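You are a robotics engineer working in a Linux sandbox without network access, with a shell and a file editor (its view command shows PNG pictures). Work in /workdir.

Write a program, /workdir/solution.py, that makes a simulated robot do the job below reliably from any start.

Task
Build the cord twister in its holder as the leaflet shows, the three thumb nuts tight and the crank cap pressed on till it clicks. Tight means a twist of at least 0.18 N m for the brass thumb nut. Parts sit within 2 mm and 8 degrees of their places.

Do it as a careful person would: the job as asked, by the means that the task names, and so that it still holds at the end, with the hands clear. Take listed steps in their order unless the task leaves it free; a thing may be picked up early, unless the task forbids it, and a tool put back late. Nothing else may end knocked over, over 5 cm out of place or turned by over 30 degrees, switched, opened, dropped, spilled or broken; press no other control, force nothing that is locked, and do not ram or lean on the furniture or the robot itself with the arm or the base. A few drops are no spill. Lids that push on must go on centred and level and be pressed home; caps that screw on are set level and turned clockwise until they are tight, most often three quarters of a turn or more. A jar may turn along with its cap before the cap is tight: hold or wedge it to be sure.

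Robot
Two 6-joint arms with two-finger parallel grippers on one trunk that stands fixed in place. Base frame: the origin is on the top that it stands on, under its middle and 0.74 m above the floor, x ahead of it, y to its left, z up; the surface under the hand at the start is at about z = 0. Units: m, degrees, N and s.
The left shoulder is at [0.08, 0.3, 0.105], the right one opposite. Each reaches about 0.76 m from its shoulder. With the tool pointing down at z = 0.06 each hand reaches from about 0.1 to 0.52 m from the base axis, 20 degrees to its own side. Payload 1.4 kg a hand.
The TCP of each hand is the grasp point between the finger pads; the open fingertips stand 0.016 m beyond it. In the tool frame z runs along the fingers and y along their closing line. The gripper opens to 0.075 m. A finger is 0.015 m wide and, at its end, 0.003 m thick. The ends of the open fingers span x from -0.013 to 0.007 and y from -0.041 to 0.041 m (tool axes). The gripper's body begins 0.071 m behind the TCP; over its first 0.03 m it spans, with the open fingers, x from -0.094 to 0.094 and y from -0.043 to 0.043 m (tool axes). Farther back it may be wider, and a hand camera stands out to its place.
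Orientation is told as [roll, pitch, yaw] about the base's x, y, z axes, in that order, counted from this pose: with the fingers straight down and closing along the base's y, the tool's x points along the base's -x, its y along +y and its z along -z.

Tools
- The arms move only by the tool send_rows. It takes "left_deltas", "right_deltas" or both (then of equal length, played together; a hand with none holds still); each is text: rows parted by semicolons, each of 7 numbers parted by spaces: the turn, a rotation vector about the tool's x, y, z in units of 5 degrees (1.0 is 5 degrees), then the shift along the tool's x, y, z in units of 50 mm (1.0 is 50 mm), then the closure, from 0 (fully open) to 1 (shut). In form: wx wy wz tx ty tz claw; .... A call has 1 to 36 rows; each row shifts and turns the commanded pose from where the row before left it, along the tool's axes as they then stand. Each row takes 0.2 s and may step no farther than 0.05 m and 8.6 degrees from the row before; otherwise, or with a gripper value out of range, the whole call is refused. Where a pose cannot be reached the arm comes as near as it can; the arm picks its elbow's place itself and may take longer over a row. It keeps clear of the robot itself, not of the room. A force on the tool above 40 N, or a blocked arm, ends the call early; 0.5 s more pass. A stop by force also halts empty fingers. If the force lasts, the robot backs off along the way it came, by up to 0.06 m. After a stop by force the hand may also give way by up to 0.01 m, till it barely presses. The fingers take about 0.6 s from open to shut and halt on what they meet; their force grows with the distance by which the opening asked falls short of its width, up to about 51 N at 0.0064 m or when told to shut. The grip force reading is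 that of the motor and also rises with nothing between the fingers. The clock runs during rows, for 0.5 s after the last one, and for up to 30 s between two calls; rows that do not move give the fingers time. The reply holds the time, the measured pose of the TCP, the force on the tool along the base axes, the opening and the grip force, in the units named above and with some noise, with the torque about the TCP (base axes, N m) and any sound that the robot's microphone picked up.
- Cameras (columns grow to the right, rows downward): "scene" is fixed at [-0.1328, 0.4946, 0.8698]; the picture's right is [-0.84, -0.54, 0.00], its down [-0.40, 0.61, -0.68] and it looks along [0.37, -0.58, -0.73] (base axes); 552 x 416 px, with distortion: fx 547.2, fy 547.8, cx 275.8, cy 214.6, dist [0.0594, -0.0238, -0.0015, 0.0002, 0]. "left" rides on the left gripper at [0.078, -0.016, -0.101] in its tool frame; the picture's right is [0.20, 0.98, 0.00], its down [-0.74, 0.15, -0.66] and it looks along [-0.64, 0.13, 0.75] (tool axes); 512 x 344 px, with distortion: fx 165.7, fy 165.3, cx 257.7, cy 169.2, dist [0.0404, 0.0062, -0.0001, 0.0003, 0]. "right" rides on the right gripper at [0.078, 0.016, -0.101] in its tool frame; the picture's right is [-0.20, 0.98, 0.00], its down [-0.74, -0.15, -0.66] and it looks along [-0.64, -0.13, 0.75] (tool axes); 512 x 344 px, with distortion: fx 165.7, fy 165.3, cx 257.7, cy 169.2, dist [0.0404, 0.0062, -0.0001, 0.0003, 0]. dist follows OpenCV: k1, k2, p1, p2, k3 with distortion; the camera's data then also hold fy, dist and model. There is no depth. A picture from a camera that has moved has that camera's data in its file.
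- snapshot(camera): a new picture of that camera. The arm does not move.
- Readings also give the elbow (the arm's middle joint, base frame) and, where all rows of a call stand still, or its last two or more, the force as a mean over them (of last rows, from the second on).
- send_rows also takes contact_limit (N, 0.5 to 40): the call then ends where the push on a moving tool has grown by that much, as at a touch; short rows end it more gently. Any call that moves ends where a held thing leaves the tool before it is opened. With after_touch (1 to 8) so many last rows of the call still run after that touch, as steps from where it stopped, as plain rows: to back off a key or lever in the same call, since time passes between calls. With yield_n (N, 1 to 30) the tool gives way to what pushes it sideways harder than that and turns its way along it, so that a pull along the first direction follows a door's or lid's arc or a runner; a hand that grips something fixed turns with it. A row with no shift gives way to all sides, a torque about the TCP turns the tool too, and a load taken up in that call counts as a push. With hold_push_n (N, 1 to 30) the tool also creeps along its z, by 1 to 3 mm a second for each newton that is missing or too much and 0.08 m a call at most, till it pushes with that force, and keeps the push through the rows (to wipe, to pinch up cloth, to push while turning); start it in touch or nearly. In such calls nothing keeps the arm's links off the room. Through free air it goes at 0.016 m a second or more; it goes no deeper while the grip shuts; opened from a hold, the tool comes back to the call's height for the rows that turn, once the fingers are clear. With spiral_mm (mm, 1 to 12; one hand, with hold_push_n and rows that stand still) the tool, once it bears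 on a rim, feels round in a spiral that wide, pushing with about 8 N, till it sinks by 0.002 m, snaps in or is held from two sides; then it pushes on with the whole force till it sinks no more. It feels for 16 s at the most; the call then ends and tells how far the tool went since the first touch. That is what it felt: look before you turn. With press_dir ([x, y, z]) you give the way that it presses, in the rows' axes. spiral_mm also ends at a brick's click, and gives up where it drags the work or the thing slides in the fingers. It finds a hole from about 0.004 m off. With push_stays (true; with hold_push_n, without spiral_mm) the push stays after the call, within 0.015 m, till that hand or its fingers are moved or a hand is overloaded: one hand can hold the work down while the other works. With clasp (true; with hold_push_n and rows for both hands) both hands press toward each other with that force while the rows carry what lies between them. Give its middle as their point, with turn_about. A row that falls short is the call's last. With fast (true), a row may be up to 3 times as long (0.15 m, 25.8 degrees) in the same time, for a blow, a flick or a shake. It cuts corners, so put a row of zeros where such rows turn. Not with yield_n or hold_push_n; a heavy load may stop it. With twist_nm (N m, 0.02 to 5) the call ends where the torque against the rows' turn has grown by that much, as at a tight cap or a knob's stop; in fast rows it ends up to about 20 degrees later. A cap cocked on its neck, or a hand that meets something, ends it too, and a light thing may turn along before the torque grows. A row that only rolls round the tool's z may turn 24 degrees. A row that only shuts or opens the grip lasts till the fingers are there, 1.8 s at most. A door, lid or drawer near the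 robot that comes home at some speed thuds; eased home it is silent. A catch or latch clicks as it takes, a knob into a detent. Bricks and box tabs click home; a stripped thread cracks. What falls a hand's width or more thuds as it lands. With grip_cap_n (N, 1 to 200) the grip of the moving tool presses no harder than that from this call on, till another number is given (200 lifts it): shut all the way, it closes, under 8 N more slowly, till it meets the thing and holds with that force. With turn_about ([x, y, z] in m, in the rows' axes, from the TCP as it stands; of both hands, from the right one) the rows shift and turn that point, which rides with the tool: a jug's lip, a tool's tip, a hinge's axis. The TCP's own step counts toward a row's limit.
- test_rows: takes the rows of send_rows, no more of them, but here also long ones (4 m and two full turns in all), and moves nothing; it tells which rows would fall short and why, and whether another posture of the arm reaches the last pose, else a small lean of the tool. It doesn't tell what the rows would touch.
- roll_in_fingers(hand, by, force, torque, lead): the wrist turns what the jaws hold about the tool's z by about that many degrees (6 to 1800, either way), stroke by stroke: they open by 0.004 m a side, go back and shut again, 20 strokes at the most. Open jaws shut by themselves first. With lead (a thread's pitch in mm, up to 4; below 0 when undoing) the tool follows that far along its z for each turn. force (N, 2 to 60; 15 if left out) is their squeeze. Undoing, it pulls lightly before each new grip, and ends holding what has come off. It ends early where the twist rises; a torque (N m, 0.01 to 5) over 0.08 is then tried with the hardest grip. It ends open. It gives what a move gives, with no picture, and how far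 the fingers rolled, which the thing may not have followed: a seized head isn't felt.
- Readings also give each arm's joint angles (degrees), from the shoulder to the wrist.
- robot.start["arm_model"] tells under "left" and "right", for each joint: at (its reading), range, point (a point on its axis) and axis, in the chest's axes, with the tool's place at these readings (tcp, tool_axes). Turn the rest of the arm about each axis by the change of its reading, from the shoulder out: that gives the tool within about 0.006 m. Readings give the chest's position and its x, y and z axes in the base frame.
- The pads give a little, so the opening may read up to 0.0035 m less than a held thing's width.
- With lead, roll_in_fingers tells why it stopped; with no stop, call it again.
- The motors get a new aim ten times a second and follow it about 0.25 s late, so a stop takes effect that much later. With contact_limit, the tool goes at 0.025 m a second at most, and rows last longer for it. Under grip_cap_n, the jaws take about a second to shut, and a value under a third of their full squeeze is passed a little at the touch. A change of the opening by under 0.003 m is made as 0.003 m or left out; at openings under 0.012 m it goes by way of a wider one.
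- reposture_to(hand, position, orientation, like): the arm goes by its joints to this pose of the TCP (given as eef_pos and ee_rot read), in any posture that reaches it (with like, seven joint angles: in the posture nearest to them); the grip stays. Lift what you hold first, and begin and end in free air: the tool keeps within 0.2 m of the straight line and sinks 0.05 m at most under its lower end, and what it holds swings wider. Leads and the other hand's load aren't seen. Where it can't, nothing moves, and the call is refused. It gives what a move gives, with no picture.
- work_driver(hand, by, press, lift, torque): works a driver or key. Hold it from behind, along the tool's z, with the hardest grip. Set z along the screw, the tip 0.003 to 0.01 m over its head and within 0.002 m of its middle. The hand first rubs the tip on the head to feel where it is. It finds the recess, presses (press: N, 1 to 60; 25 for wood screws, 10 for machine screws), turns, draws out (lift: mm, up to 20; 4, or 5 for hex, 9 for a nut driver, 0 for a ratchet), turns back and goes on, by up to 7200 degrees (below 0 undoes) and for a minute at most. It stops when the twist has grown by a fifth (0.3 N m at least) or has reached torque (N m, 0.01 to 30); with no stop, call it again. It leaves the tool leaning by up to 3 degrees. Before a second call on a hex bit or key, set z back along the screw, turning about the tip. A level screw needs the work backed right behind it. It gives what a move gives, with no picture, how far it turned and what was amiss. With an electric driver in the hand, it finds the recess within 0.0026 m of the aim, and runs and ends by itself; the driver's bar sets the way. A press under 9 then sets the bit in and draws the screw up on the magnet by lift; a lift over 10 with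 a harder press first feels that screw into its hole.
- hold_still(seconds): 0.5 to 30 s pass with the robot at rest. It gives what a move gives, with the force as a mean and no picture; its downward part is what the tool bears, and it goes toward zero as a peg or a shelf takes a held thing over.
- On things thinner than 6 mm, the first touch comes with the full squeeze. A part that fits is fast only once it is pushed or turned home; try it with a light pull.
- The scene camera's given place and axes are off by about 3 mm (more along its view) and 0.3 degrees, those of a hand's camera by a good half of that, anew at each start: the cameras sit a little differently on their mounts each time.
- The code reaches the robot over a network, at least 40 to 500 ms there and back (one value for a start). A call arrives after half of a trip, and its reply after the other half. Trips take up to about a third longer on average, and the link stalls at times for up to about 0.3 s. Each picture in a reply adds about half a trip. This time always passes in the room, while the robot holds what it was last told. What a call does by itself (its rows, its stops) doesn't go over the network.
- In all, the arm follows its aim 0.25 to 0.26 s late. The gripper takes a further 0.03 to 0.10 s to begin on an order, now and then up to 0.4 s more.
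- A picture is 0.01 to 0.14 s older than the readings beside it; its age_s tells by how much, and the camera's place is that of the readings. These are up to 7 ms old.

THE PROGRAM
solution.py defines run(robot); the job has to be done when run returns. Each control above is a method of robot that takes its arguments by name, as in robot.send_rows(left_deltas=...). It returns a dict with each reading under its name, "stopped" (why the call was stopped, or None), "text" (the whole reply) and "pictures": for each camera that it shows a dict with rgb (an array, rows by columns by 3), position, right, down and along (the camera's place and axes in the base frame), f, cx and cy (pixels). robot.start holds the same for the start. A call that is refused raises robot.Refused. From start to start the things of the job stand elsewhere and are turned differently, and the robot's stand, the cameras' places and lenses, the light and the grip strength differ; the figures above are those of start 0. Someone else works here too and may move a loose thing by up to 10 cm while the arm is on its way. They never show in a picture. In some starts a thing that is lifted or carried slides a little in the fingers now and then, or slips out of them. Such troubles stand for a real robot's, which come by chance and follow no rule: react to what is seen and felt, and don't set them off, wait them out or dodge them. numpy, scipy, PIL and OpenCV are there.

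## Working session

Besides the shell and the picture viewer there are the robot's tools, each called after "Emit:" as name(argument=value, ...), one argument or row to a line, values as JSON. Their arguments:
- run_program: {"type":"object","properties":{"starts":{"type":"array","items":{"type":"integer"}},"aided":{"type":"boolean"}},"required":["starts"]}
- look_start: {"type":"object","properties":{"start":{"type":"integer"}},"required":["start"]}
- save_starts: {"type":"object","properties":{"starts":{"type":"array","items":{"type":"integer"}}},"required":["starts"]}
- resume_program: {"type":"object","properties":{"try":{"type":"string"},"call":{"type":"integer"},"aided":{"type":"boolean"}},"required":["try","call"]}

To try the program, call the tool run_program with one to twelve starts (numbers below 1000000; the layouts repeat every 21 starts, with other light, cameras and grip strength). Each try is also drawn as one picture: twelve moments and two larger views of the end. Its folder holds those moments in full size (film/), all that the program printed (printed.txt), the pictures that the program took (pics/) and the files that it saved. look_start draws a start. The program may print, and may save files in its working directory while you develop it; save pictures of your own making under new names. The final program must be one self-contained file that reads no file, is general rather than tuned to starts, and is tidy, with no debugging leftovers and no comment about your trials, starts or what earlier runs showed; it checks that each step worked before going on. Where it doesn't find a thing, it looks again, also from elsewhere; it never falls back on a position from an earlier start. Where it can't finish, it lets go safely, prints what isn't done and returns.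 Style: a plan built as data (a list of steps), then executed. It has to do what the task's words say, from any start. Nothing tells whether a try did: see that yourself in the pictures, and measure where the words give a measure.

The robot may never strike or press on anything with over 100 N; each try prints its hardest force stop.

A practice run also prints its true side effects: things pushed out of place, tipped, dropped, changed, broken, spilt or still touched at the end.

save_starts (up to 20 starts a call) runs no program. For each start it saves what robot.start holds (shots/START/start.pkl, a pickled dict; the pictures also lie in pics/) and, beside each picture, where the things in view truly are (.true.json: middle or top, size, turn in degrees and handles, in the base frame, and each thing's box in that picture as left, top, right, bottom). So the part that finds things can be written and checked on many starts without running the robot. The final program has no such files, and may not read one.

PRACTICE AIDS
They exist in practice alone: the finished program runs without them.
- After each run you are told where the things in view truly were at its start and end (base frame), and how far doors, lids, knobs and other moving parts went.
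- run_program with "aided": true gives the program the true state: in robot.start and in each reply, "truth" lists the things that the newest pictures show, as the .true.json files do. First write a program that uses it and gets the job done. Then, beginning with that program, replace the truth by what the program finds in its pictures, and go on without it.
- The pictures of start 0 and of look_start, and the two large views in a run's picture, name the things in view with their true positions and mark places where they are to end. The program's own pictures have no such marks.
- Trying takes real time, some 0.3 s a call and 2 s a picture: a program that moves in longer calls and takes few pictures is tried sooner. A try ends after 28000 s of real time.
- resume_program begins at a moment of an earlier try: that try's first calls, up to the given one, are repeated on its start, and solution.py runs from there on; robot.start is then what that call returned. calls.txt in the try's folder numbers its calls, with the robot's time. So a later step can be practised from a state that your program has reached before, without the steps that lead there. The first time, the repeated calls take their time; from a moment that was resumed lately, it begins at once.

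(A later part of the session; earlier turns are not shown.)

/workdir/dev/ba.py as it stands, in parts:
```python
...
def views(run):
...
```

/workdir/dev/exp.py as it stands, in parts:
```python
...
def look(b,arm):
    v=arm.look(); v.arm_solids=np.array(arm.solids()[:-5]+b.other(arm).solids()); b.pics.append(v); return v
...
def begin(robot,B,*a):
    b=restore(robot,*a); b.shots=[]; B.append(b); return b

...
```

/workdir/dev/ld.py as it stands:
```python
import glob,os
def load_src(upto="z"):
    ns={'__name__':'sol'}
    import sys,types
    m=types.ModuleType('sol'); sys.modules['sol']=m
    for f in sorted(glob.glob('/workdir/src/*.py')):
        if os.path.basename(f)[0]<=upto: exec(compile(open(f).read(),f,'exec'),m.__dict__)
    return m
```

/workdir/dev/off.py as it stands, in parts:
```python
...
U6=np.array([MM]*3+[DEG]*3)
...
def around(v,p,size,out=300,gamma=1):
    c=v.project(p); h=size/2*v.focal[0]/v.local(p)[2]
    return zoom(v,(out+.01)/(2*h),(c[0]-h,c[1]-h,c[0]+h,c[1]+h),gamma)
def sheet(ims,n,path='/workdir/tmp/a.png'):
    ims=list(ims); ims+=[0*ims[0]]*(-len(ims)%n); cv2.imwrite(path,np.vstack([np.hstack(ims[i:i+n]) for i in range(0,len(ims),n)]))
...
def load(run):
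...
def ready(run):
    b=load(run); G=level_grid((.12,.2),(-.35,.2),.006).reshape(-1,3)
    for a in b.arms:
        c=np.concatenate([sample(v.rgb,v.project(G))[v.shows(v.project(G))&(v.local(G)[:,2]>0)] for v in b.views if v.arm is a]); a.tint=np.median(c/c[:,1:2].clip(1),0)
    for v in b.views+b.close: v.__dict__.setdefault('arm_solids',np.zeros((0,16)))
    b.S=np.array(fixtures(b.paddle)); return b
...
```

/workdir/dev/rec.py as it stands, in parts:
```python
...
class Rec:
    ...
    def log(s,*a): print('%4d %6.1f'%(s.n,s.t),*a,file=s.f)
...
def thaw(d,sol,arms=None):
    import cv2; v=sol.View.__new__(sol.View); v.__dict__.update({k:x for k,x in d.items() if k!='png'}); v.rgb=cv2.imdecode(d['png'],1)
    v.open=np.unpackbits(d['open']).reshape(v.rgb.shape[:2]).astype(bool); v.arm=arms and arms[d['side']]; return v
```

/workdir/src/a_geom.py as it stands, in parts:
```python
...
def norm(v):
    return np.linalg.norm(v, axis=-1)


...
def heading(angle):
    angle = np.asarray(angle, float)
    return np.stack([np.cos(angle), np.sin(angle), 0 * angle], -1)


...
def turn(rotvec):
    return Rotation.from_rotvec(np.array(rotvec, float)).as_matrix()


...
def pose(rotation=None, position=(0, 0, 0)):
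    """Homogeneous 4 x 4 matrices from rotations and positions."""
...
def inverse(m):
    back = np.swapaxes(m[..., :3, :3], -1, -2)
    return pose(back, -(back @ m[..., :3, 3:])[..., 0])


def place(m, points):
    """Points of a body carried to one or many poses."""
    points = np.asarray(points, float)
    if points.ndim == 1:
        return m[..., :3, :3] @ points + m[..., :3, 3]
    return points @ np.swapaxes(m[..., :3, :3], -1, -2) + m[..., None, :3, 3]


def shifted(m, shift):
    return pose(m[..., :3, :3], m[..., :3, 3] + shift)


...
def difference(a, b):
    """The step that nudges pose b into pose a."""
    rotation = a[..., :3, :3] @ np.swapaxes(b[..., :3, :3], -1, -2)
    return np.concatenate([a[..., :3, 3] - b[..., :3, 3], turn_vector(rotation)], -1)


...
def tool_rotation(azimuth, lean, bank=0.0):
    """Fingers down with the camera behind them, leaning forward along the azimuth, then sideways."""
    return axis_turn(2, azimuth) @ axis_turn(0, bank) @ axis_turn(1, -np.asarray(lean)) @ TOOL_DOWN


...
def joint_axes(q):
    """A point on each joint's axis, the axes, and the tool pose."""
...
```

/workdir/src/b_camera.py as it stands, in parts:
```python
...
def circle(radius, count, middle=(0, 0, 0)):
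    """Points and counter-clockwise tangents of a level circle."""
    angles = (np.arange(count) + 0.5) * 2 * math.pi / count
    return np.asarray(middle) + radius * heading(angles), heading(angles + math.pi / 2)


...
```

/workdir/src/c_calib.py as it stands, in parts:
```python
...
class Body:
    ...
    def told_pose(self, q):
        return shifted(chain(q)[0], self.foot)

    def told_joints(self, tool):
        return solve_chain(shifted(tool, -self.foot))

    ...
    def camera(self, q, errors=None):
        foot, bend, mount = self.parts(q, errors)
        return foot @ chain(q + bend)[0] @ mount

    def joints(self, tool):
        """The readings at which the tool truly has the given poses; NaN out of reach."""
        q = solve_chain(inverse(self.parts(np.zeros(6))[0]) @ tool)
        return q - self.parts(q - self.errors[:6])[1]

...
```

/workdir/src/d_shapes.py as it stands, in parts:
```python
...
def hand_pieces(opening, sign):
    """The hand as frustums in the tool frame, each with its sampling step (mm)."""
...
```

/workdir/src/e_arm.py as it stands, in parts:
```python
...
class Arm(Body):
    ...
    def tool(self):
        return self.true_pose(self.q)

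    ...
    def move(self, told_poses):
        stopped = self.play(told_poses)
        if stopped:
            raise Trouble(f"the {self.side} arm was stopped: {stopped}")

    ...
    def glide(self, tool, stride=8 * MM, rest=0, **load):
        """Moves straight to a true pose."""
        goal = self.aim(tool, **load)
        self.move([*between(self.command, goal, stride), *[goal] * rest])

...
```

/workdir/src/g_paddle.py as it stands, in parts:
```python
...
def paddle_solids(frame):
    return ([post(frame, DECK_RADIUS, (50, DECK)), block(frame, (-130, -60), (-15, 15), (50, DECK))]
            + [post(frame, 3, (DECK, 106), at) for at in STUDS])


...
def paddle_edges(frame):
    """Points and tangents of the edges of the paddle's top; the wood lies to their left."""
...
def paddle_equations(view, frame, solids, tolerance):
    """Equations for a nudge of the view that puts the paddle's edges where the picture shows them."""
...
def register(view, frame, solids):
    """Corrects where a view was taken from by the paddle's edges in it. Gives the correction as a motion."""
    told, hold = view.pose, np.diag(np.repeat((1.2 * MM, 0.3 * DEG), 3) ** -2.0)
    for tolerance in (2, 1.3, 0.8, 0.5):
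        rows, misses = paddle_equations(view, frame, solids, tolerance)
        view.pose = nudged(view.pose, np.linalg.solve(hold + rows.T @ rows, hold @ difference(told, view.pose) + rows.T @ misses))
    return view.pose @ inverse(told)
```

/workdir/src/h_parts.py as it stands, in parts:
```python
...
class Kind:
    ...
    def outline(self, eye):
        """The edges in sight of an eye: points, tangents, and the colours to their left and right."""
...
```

Emit:
resume_program(
  try="008_start2",
  call=74,
  aided=true,
)

```text
start 2: the program ran to its end; ended at 221 s after 45 calls; force stops 0; side effects: tw bush0 is still touched; picture: runs/012_start2/film.png
truly, at the start (base frame, m): brass bush middle [0.32, 0.146, 0.012], turned -113.0 degrees; pinion spindle middle [0.448, 0.11, 0.018], turned 29.0 degrees; spacer middle [0.476, -0.025, 0.014], turned -23.0 degrees; brass bush middle [0.199, 0.054, 0.008], turned -68.0 degrees; pinion spindle middle [0.152, 0.237, 0.014], turned -67.0 degrees; spacer middle [0.313, -0.284, 0.022], turned 8.0 degrees; brass bush middle [0.099, 0.155, 0.008], turned 28.0 degrees; pinion spindle middle [0.187, 0.14, 0.01], turned -103.0 degrees; spacer middle [0.176, -0.072, 0.014], turned -165.0 degrees; drive gear middle [0.506, 0.25, 0.04], turned -95.0 degrees; gear cover middle [0.443, -0.25, 0.018], turned -90.0 degrees; twister crank middle [0.504, -0.114, 0.02], turned 99.0 degrees; brass thumb nut middle [0.121, -0.048, 0.007], turned -10.0 degrees; brass thumb nut middle [0.172, -0.198, 0.007], turned -43.0 degrees; brass thumb nut middle [0.307, -0.161, 0.009], turned 93.0 degrees; crank cap middle [0.329, -0.235, 0.015], turned 168.0 degrees
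truly, at the end (base frame, m): brass bush middle [0.33, -0.025, 0.076], turned -150.0 degrees; pinion spindle middle [0.448, 0.11, 0.018], turned 29.0 degrees; spacer middle [0.476, -0.025, 0.014], turned -23.0 degrees; brass bush middle [0.382, -0.054, 0.063], turned 59.0 degrees; pinion spindle middle [0.152, 0.237, 0.014], turned -67.0 degrees; spacer middle [0.313, -0.284, 0.022], turned 8.0 degrees; brass bush middle [0.099, 0.155, 0.008], turned 28.0 degrees; pinion spindle middle [0.187, 0.14, 0.01], turned -103.0 degrees; spacer middle [0.176, -0.072, 0.014], turned -165.0 degrees; drive gear middle [0.506, 0.25, 0.04], turned -95.0 degrees; gear cover middle [0.443, -0.25, 0.018], turned -90.0 degrees; twister crank middle [0.504, -0.114, 0.02], turned 99.0 degrees; brass thumb nut middle [0.121, -0.048, 0.007], turned -10.0 degrees; brass thumb nut middle [0.172, -0.198, 0.007], turned -43.0 degrees; brass thumb nut middle [0.307, -0.161, 0.009], turned 93.0 degrees; crank cap middle [0.329, -0.235, 0.015], turned 168.0 degrees
truly, parts that move: flat box lid flap turns from 90 (shut) to 0 (open) degrees: 0 at the start, 0 to 0 on the way, 0 at the end
Traceback (most recent call last):
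  File "/workdir/dev/exp.py", line 56, in run
    try: f(robot,B)
         ~^^^^^^^^^
  File "solution.py", line 8, in run
    fetch(b,m); hover(b,m,16*MM); V=observe(b,m,place(m.goal,(0,0,.012))); inhand(b,m,V)
                                    ~~~~~~~^^^^^^^^^^^^^^^^^^^^^^^^^^^^^^
  File "/workdir/dev/exp.py", line 41, in observe
    o=b.other(m.arm); v=look(b,m.arm); b.look_at(o,at,(.11,.2),el,[v]); return [v,look(b,o)]
                                       ~~~~~~~~~^^^^^^^^^^^^^^^^^^^^^^
  File "/workdir/src/m_bench.py", line 51, in look_at
    raise Trouble("no place to look from")
sol.Trouble: no place to look from
```

```bash
cd /workdir; cat > dev/last.sh <<'E'
d=$(ls -d /workdir/runs/* | tail -1); echo $d; cut -c1-${1:-260} $d/out.txt | sed 's/  */ /g;s/\[ /[/g;s/ \]/]/g'; cp $d/shots.png /workdir/tmp/a.png 2>/dev/null
E
sh dev/last.sh
```

```text
/workdir/runs/012_start2
 0 0.0 right 2.282988168280988 [-1.41 -0. 26.51] 4.892056407930918
 2 150.4 refit brass bush [0.47 -0.48 0.71 2.6 -2.01 -0.] 0.52
 5 154.2 grip [-0.23 0.64 -0.18 -0.08 0.21 0.23] open 15.4 53.3 after [-0.45 0.24 -0.67 -0.08 0.21 0.23]
 15 167.7 reg [-1.44 1.52 -0.31] [-0.4 1.1 -1.03]
 15 167.7 inhand [-1. 1.81 1.55 -0.08 0.82 -0.01] 0.46 own only [0.84 0.14 -0.24 0.01 0.96 0.]
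 19 172.7 peck 0 [0. 0.] [0.01 0.67 -1.42 -0.19 0.26 0.09] [-1.5 -1.2 1.4]
 20 175.7 peck 1 [0. -0.5] [2.05 -0.17 -1.48 0.19 -0.07 0.03] [1.3 1.2 4.2]
 21 178.7 peck 2 [0. -0.5] [-0.1 -0.69 -1.47 0.11 -0.02 0.12] [-0.1 0.9 3.4]
 22 181.7 peck 3 [-0.75 0.] [0.27 -0.16 -1.64 -0.01 0.16 0.] [0.3 -0.3 2.]
 23 184.7 peck 4 [-1. 0.] [-0.12 -1.74 -1.53 -0.06 0.07 -0.2] [1.9 1. 4.3]
 24 187.7 peck 5 [-1. 0.25] [-0.77 0.25 -1.43 -0.15 0.12 -0.2] [0.3 0.7 3.4]
 25 190.7 peck 6 [1. 0.75] [0.19 1.6 -1.18 0.1 -0.03 0.02] [3.1 3.2 4.6]
 26 193.7 peck 7 [1. 0.25] [0.33 0.12 -1.24 -0.07 0.07 -0.1] [0. -0.4 3.3]
 27 196.5 peck 8 [-1.25 -0.5] [-0.61 -0.42 -1.44 -0.06 0.07 -0.1] [-0.2 -0.4 2.6]
 28 199.6 peck 9 [1. -1.] [0.58 0.03 -1.64 -0.01 0.16 -0.1] [-0.4 -1.3 3.1]
 33 207.4 right 3.3914260747249596 [-2.33 -0. 28.04] 8.328051843121592
 35 210.3 refit brass bush [-0.61 0.09 -1.14 1.02 1.42 0.] 0.70
 41 216.6 grip [0.65 0.69 3.77 -0.3 -0.08 -0.34] open 15.4 53.5 after [0.59 1.2 4.06 -0.3 -0.07 -0.04]
```

View /workdir/tmp/a.png

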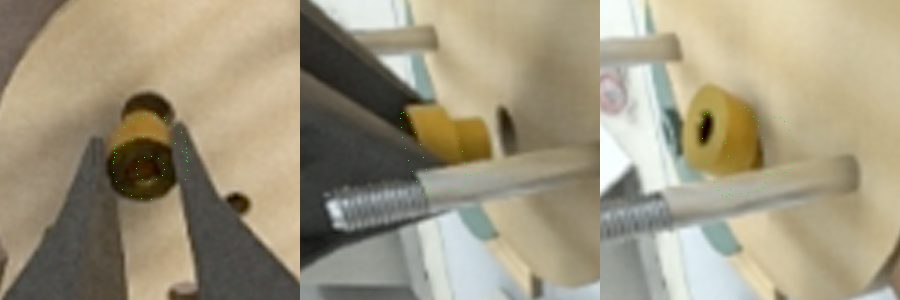

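```bash
cd /workdir; export OMP_NUM_THREADS=1 OPENBLAS_NUM_THREADS=1; cat > tmp/e1.py <<'E'
import sys;sys.path.insert(0,'dev')
from off import *
b=ready('runs/008_start2'); A={a.side:a for a in b.arms}; V=[thaw(d,sol,A) for d in pickle.load(open('runs/012_start2/pics.pkl','rb'))]
ims=[]
for v in V[1:3]:
    reg=v.pose; v.pose=v.arm.camera(v.q); print(difference(reg,v.pose)/U6,np.degrees(v.q))
    im,d=around(v,place(b.paddle,(0.01,0,.06)),.16,750,.8)
    d(paddle_edges(b.paddle)[0],(0,0,255),1); v2=v.pose; v.pose=reg; d(paddle_edges(b.paddle)[0],(0,255,0),1)
    for s in STUDS: d(place(b.paddle,circle(3*MM,8,np.array([*s,106])*MM)[0]),(255,0,0),1);d(place(b.paddle,circle(3*MM,8,np.array([*s,59])*MM)[0]),(255,0,0),1)
    ims.append(im)
sheet(ims[:2],2)
C=pickle.load(open('runs/012_start2/cmds.pkl','rb')); X=[];Y=[]
for side,c,q,F,o,s in C:
    P,ax,T=joint_axes(q); tau=dot(ax,np.cross(T[:3,3]-P,F[:3])+F[3:]); X.append(c-q); Y.append(-tau)
X=np.array(X);Y=np.array(Y); print((X*Y).sum(0)/(X*X).sum(0),[np.corrcoef(X[:,j],Y[:,j])[0,1].round(2) for j in range(6)])
E
python tmp/e1.py
```

```text
[-1.14  1.05 -0.57  0.13  0.17 -0.15] [ 45.39  25.58  81.29  70.91  -4.02 107.73]
[-0.15  1.37 -1.48 -0.25  0.21 -0.01] [-23.23  26.1  107.24   2.25 -48.13  36.21]
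[ 25.32  18.66  32.85 -24.21   8.41   3.93] [np.float64(0.35), np.float64(0.29), np.float64(0.55), np.float64(-0.38), np.float64(0.34), np.float64(0.17)]
```

View /workdir/tmp/a.png

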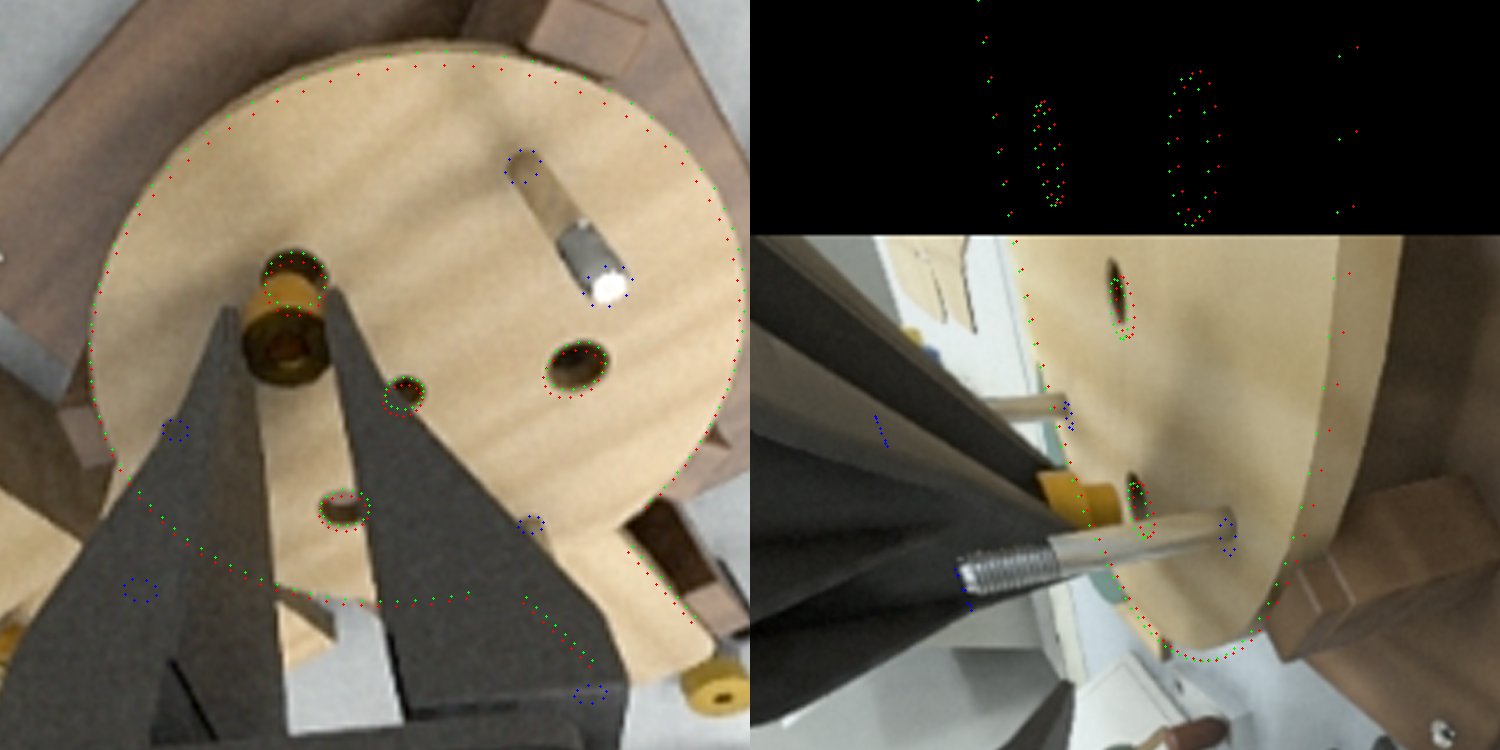

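```bash
cd /workdir; export OMP_NUM_THREADS=1 OPENBLAS_NUM_THREADS=1; cat > tmp/e2.py <<'E'
import sys;sys.path.insert(0,'dev')
from off import *
for run in ('008_start2','008_start10'):
  b=ready('runs/'+run); c=place(b.paddle,(0,0,.059)); S=np.array(paddle_solids(b.paddle)); print(run,b.paddle[:3,3],[a.errors[6:12]/U6 for a in b.arms])
  for tag,V in(('survey',b.views[-10:]),('close',b.close)):
    for v in V:
        if norm(v.eye-c)>.23 or len(paddle_equations(v,b.paddle,S,1)[1])<50: continue
        p=v.pose; v.pose=v.arm.camera(v.q); C=register(v,b.paddle,S); print(tag,v.call,v.arm.side[0],(place(C,c)-c)/MM,'stored',(place(p@inverse(v.arm.camera(v.q)),c)-c)/MM,np.degrees(v.q).round())
E
python tmp/e2.py
```

```text
008_start2 [ 0.34 -0.06  0.  ] [array([-19.22,  18.34,  -0.95,  -0.02,  -0.89,  -2.77]), array([32.88, 15.98, -2.94,  0.16, -1.14, -2.09])]
survey 54 r [ 0.57 -1.66  0.1 ] stored [ 0.59 -1.66  0.1 ] [ 25.   4. 108.  44.   6. -43.]
survey 56 r [-0.4  -0.01  0.16] stored [-0.37 -0.04  0.15] [ 41.  20.  86.  70. -23. -94.]
survey 58 r [ 0.17 -0.44 -0.62] stored [-0.04  0.36 -0.58] [28. 24. 86. 53. 38. 54.]
survey 60 r [ 0.82 -0.32 -0.85] stored [ 0.84 -0.37 -0.83] [  16.   27.   81.   81.   21. -110.]
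survey 62 r [-0.72 -0.02 -0.27] stored [-0.25  0.08 -0.32] [ 50.   9. 104.  49. -39. -62.]
survey 65 l [ 0.04  0.38 -0.06] stored [ 0.03  0.53 -0.22] [-52.   6. 109.  29.  20. 100.]
survey 67 l [ 0.09 -0.13  0.03] stored [ 0.07 -0.14 -0.05] [-49.  27.  79.  45. -16. -27.]
survey 69 l [ 0.01 -0.23  0.19] stored [-0.04 -0.26  0.17] [-39.  30.  71.  60. -43. -86.]
survey 71 l [ 0.92  0.22 -0.08] stored [ 0.84  0.21 -0.04] [ -64.   22.   86.   60.    7. -105.]
survey 73 l [-0.98 -0.78 -0.24] stored [-0.71 -0.8  -0.22] [-63.  20.  90.  30.  28.  11.]
close 80 r [-0.29 -0.06 -0.3 ] stored [ 0.  0. -0.] [ 14.  -3. 129.  28.  34.  41.]
008_start10 [ 0.34 -0.15  0.  ] [array([11.65, -0.54, -5.03, -0.05, -0.95, -0.15]), array([-5.56, -0.94,  0.23,  0.55, -1.44, -0.01])]
survey 54 r [ 0.06 -0.71  0.11] stored [ 0.13 -0.76  0.06] [  8.  -5. 116.  43.  10. -34.]
survey 56 r [ 0.26 -0.5  -0.22] stored [ 0.38 -0.59 -0.21] [22. 19. 88. 72. 33. 76.]
survey 58 r [-0.26 -0.11  0.2 ] stored [-0.11 -0.28  0.15] [  34.   11.   99.   70.  -33. -101.]
survey 60 r [0.51 0.85 0.1 ] stored [0.49 0.79 0.02] [   6.   14.   94.   79.    9. -103.]
survey 62 r [ 0.08 -0.32  0.3 ] stored [ 0.05 -0.29  0.29] [ 52.  12. 101.  71. -52. -52.]
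survey 65 l [-0.47 -0.19  0.08] stored [-0.32 -0.05 -0.03] [-57.  38.  58.  66.  22. 107.]
survey 67 l [-1.06 -0.2   0.01] stored [-0.67 -0.56  0.04] [-56.  46.  47.  54.   3.  -4.]
survey 69 l [ 0.44  0.57 -0.27] stored [-0.03 -0.09 -0.16] [ -49.   30.   79.   40.  -38. -104.]
survey 71 l [0.77 0.57 0.04] stored [0.73 0.57 0.04] [ -65.   45.   50.   77.    4. -109.]
survey 73 l [-0.17  0.45 -0.64] stored [ 0.56  0.51 -0.25] [-72.  44.  52.  56.  47.  21.]
close 86 r [ 0.11  0.37 -0.4 ] stored [0. 0. 0.] [ 41.  49.  50.  82. -43. -88.]
```

```bash
cd /workdir; cat > solution.py <<'E'
import sys;sys.path.insert(0,'/workdir/dev')
from exp import *
@main
def run(robot,B):
    b=begin(robot,B,'008_start2'); log=b.r.log; a=b.arms[0]; L=[]; S=np.array(paddle_solids(b.paddle))
    T=pose(tool_rotation(40*DEG,15*DEG),place(b.paddle,(.018,.018,.085))); a.claw=1; b.go(a,a.joints(T),1); q0=a.joints(T)
    def rec(tag):
        v=a.look(); C=register(v,b.paddle,S); C=register(v,b.paddle,S)@C; L.append((tag,a.told_joints(a.command),a.q,a.joints(C@a.tool),np.r_[a.force,a.reply['right_ft_torque']],(place(C,a.tool[:3,3])-a.tool[:3,3])/MM,a.tool))
    for x in [0,.3,.6,.9,1.2,.9,.6,.3,0,-.3,-.6,-.9,-.6,-.3,0,.3,.6,.9,-.9,.9,0]:
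        a.move([a.told_pose(q0+np.array([x,0,0,0,0,0])*DEG)]); rec('j1')
    for j in (3,4,5):
        for x in [.6,1.2,.6,0,-.6,-1.2,-.6,0]:
            a.move([a.told_pose(q0+np.eye(6)[j]*x*DEG)]); rec('j%d'%(j+1))
    D=shifted(T,-10*MM*UP)
    for F in [(0,0,0),(0,0,-2),(0,0,-5),(0,0,-10),(2,0,-10),(-2,0,-10),(0,2,-10),(0,-2,-10),(0,0,-18),(0,0,-5),(0,0,0)]:
        a.glide(D,stride=4*MM,rest=2,push=F,point=(0,0,.016)); rec('push'); log(F,difference(a.tool,D)/U6,a.force,L[-1][5])
    a.glide(T); pickle.dump(L,open('L.pkl','wb'))
E
```

```text
(no output)
```

Emit:
resume_program(
  try="008_start2",
  call=74,
)

```text
start 2: the program ran to its end; ended at 218 s after 114 calls; force stops 0; side effects: none; picture: runs/013_start2/film.png
truly, at the start (base frame, m): brass bush middle [0.32, 0.146, 0.012], turned -113.0 degrees; pinion spindle middle [0.448, 0.11, 0.018], turned 29.0 degrees; spacer middle [0.476, -0.025, 0.014], turned -23.0 degrees; brass bush middle [0.199, 0.054, 0.008], turned -68.0 degrees; pinion spindle middle [0.152, 0.237, 0.014], turned -67.0 degrees; spacer middle [0.313, -0.284, 0.022], turned 8.0 degrees; brass bush middle [0.099, 0.155, 0.008], turned 28.0 degrees; pinion spindle middle [0.187, 0.14, 0.01], turned -103.0 degrees; spacer middle [0.176, -0.072, 0.014], turned -165.0 degrees; drive gear middle [0.506, 0.25, 0.04], turned -95.0 degrees; gear cover middle [0.443, -0.25, 0.018], turned -90.0 degrees; twister crank middle [0.504, -0.114, 0.02], turned 99.0 degrees; brass thumb nut middle [0.121, -0.048, 0.007], turned -10.0 degrees; brass thumb nut middle [0.172, -0.198, 0.007], turned -43.0 degrees; brass thumb nut middle [0.307, -0.161, 0.009], turned 93.0 degrees; crank cap middle [0.329, -0.235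, 0.015], turned 168.0 degrees
truly, at the end (base frame, m): brass bush middle [0.32, 0.146, 0.012], turned -113.0 degrees; pinion spindle middle [0.448, 0.11, 0.018], turned 29.0 degrees; spacer middle [0.476, -0.025, 0.014], turned -23.0 degrees; brass bush middle [0.199, 0.054, 0.008], turned -68.0 degrees; pinion spindle middle [0.152, 0.237, 0.014], turned -67.0 degrees; spacer middle [0.313, -0.284, 0.022], turned 8.0 degrees; brass bush middle [0.099, 0.155, 0.008], turned 28.0 degrees; pinion spindle middle [0.187, 0.14, 0.01], turned -103.0 degrees; spacer middle [0.176, -0.072, 0.014], turned -165.0 degrees; drive gear middle [0.506, 0.25, 0.04], turned -95.0 degrees; gear cover middle [0.443, -0.25, 0.018], turned -90.0 degrees; twister crank middle [0.504, -0.114, 0.02], turned 99.0 degrees; brass thumb nut middle [0.121, -0.048, 0.007], turned -10.0 degrees; brass thumb nut middle [0.172, -0.198, 0.007], turned -43.0 degrees; brass thumb nut middle [0.307, -0.161, 0.009], turned 93.0 degrees; crank cap middle [0.329, -0.235, 0.015], turned 168.0 degrees
truly, parts that move: flat box lid flap turns from 90 (shut) to 0 (open) degrees: 0 at the start, 0 to 0 on the way, 0 at the end
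```

```bash
cd /workdir; sh dev/last.sh; cat > tmp/e3.py <<'E'
import sys,glob;sys.path.insert(0,'dev')
from off import *
L=pickle.load(open(sorted(glob.glob('runs/*'))[-1]+'/L.pkl','rb')); q0=L[0][1]
for tag,c,q,t,F,d,T in L:
    if tag!='push': j=int(tag[1])-1; print(tag,'cmd %5.2f read %5.2f true %5.2f'%tuple((x[j]-q0[j])/DEG for x in(c,q,t)),'tan %5.2f rad %5.2f z %5.2f'%(d@heading(q[0]+np.pi/2),d@heading(q[0]),d[2]))
X=[];Y=[]
for tag,c,q,t,F,d,T in L:
    P,ax,T=joint_axes(q); tau=dot(ax,np.cross(T[:3,3]-P,F[:3])+F[3:]); X.append(c-q); Y.append(-tau)
X=np.array(X);Y=np.array(Y); print((X*Y).sum(0)/(X*X).sum(0),[np.corrcoef(X[:,j],Y[:,j])[0,1].round(2) for j in range(6)])
E
python tmp/e3.py
```

```text
/workdir/runs/013_start2
 93 194.0 (0, 0, 0) [1.04 0.15 1.95 0.11 -0.13 -0.07] [0. 0.8 1.8] [-0.28 -0.83 0.1]
 95 195.6 (0, 0, -2) [0.65 0.37 1.64 0.18 -0.2 -0.07] [-0.7 -1. 1.7] [0.01 -1.07 0.45]
 97 197.4 (0, 0, -5) [0.74 0.06 1.25 0.11 -0.13 -0.07] [0.5 -0.4 4.8] [-0.01 -0.75 0.78]
 99 199.5 (0, 0, -10) [0.6 -0.43 0.56 0.05 -0.06 -0.07] [0.5 0.6 10.4] [0.11 -0.28 1.45]
 101 201.5 (2, 0, -10) [1.86 -1.1 0.46 -0.09 -0.19 -0.22] [-3.1 -1.6 9.5] [-1.11 0.37 1.55]
 103 204.0 (-2, 0, -10) [-1.24 1.29 0.47 -0.02 0.29 -0.02] [3.2 1.2 10.8] [2.06 -1.96 1.5]
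 105 206.4 (0, 2, -10) [-0.3 2.11 0.53 0.25 -0. 0.08] [-0.7 -1.3 9.9] [0.97 -2.72 1.47]
 107 209.0 (0, -2, -10) [0.71 -1.74 0.37 -0.3 -0.25 -0.17] [0.6 2.3 10.6] [-0. 1.01 1.61]
 109 211.4 (0, 0, -18) [-0.42 0.31 -0.84 -0.09 -0.05 0.1] [2.4 1.3 18.3] [1.13 -1.03 2.76]
 111 214.7 (0, 0, -5) [1.22 -0.18 1.04 0.04 -0.34 -0.12] [-0.7 -1.4 5.3] [-0.52 -0.57 1.01]
 113 216.9 (0, 0, 0) [1.2 -0.26 2.04 0.11 -0.27 -0.09] [-0.4 0. 0.2] [-0.5 -0.52 0.03]
j1 cmd  0.00 read -0.10 true -0.26 tan -0.66 rad -0.40 z  0.46
j1 cmd  0.30 read  0.21 true  0.02 tan -0.85 rad -0.60 z  0.27
j1 cmd  0.60 read  0.57 true  0.38 tan -0.77 rad -0.57 z -0.35
j1 cmd  0.90 read  0.63 true  0.35 tan -1.32 rad -0.79 z -0.00
j1 cmd  1.20 read  0.89 true  0.53 tan -2.27 rad -1.02 z  0.04
j1 cmd  0.90 read  0.82 true  0.50 tan -1.83 rad -0.97 z  0.25
j1 cmd  0.60 read  0.68 true  0.43 tan -1.38 rad -0.84 z  0.30
j1 cmd  0.30 read  0.56 true  0.49 tan -0.06 rad -0.71 z  0.07
j1 cmd  0.00 read  0.16 true  0.10 tan  0.03 rad -0.70 z  0.17
j1 cmd -0.30 read -0.01 true -0.01 tan  0.22 rad -0.76 z  0.11
j1 cmd -0.60 read -0.38 true -0.37 tan  0.33 rad -0.78 z -0.22
j1 cmd -0.90 read -0.65 true -0.61 tan  0.55 rad -0.75 z  0.23
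j1 cmd -0.60 read -0.34 true -0.58 tan -1.53 rad -1.02 z  0.25
j1 cmd -0.30 read -0.35 true -0.56 tan -1.40 rad -0.93 z  0.18
j1 cmd  0.00 read -0.09 true -0.38 tan -1.74 rad -1.11 z  0.25
j1 cmd  0.30 read  0.13 true -0.14 tan -1.73 rad -1.19 z  0.39
j1 cmd  0.60 read  0.43 true  0.14 tan -1.69 rad -1.16 z  0.02
j1 cmd  0.90 read  0.56 true  0.41 tan -0.71 rad -1.03 z  0.11
j1 cmd -0.90 read -0.79 true -0.75 tan  0.18 rad -0.62 z  0.32
j1 cmd  0.90 read  0.82 true  0.48 tan -1.80 rad -1.03 z  0.12
j1 cmd  0.00 read  0.33 true  0.34 tan  0.40 rad -0.98 z  0.25
j4 cmd  0.60 read  0.30 true  0.29 tan -0.37 rad -0.78 z  0.01
j4 cmd  1.20 read  1.16 true  1.12 tan  0.40 rad -0.98 z  0.13
j4 cmd  0.60 read  1.07 true  1.24 tan  0.16 rad -0.63 z  0.21
j4 cmd  0.00 read  0.21 true -0.06 tan  0.18 rad -0.77 z  0.01
j4 cmd -0.60 read -0.09 true -0.33 tan -0.43 rad -0.91 z  0.02
j4 cmd -1.20 read -0.92 true -1.10 tan -1.59 rad -1.10 z  0.19
j4 cmd -0.60 read -0.87 true -1.08 tan -0.19 rad -0.95 z -0.15
j4 cmd  0.00 read -0.41 true -0.76 tan  0.25 rad -0.83 z -0.53
j5 cmd  0.60 read  0.61 true  0.64 tan  0.15 rad -0.75 z -0.19
j5 cmd  1.20 read  0.99 true  1.05 tan -0.65 rad -0.93 z  0.02
j5 cmd  0.60 read  0.89 true  1.00 tan  0.34 rad -0.88 z -0.07
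j5 cmd  0.00 read  0.43 true  0.55 tan  0.68 rad -0.84 z  0.15
j5 cmd -0.60 read -0.41 true -0.26 tan  0.31 rad -0.93 z -0.22
j5 cmd -1.20 read -0.76 true -0.58 tan  0.80 rad -0.66 z  0.16
j5 cmd -0.60 read -0.66 true -0.59 tan  0.18 rad -0.78 z  0.14
j5 cmd  0.00 read -0.23 true -0.17 tan -0.66 rad -0.73 z  0.12
j6 cmd  0.60 read  0.41 true  0.43 tan -0.30 rad -0.86 z  0.04
j6 cmd  1.20 read  1.28 true  1.31 tan -0.41 rad -0.90 z  0.08
j6 cmd  0.60 read  0.76 true  0.80 tan -0.57 rad -0.92 z  0.02
j6 cmd  0.00 read  0.24 true  0.34 tan -1.29 rad -1.05 z  0.18
j6 cmd -0.60 read -0.55 true -0.47 tan -1.26 rad -1.03 z  0.14
j6 cmd -1.20 read -0.81 true -0.76 tan -0.73 rad -0.98 z -0.18
j6 cmd -0.60 read -0.75 true -0.68 tan -1.00 rad -0.89 z  0.11
j6 cmd  0.00 read -0.24 true -0.13 tan -1.55 rad -1.03 z  0.01
[24.86 80.38 74.01 16.87  7.27  2.57] [np.float64(0.27), np.float64(0.96), np.float64(0.75), np.float64(0.44), np.float64(0.47), np.float64(0.12)]
```

```bash
cd /workdir; export OMP_NUM_THREADS=1 OPENBLAS_NUM_THREADS=1
cat > tmp/e1.py <<'E'
import sys;sys.path.insert(0,'dev')
from off import *
b=ready('runs/008_start2'); A={a.side:a for a in b.arms}; V=[thaw(d,sol,A) for d in pickle.load(open('runs/012_start2/pics.pkl','rb'))]
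a=A['right']; ims=[]
v=V[1]; T=v.pose@inverse(a.mount); al=4.89*DEG
for sg in (1,):
  F=T@pose(turn((0,sg*al,0))@TOOL_DOWN,np.array([-1.41,0,26.51])*MM); print(F[:3,2])
  if F[2,2]<.999: F=T@pose(turn((0,-al,0))@TOOL_DOWN,np.array([-1.41,0,26.51])*MM); print(F[:3,2])
for v in V[1:3]:
    im,d=around(v,place(F,(0,0,.008)),.05,700,.7); d(place(F,BUSH.outline(place(inverse(F),v.eye))[0]),(0,255,0),2); d(paddle_edges(b.paddle)[0],(0,0,255),2)
    for c,_ in hand_pieces(.0154,a.sign)[:2]+hand_pieces(.0154,a.sign)[6:8]:
        for i in(0,1):
            for j in(0,1): d(place(T,np.linspace(c[0,i,j],c[1,i,j],12)),(255,255,0),1)
    ims.append(im)
sheet(ims,2)
E
python tmp/e1.py
```

```text
[-0.14  0.09  0.99]
[ 0. -0.  1.]
```

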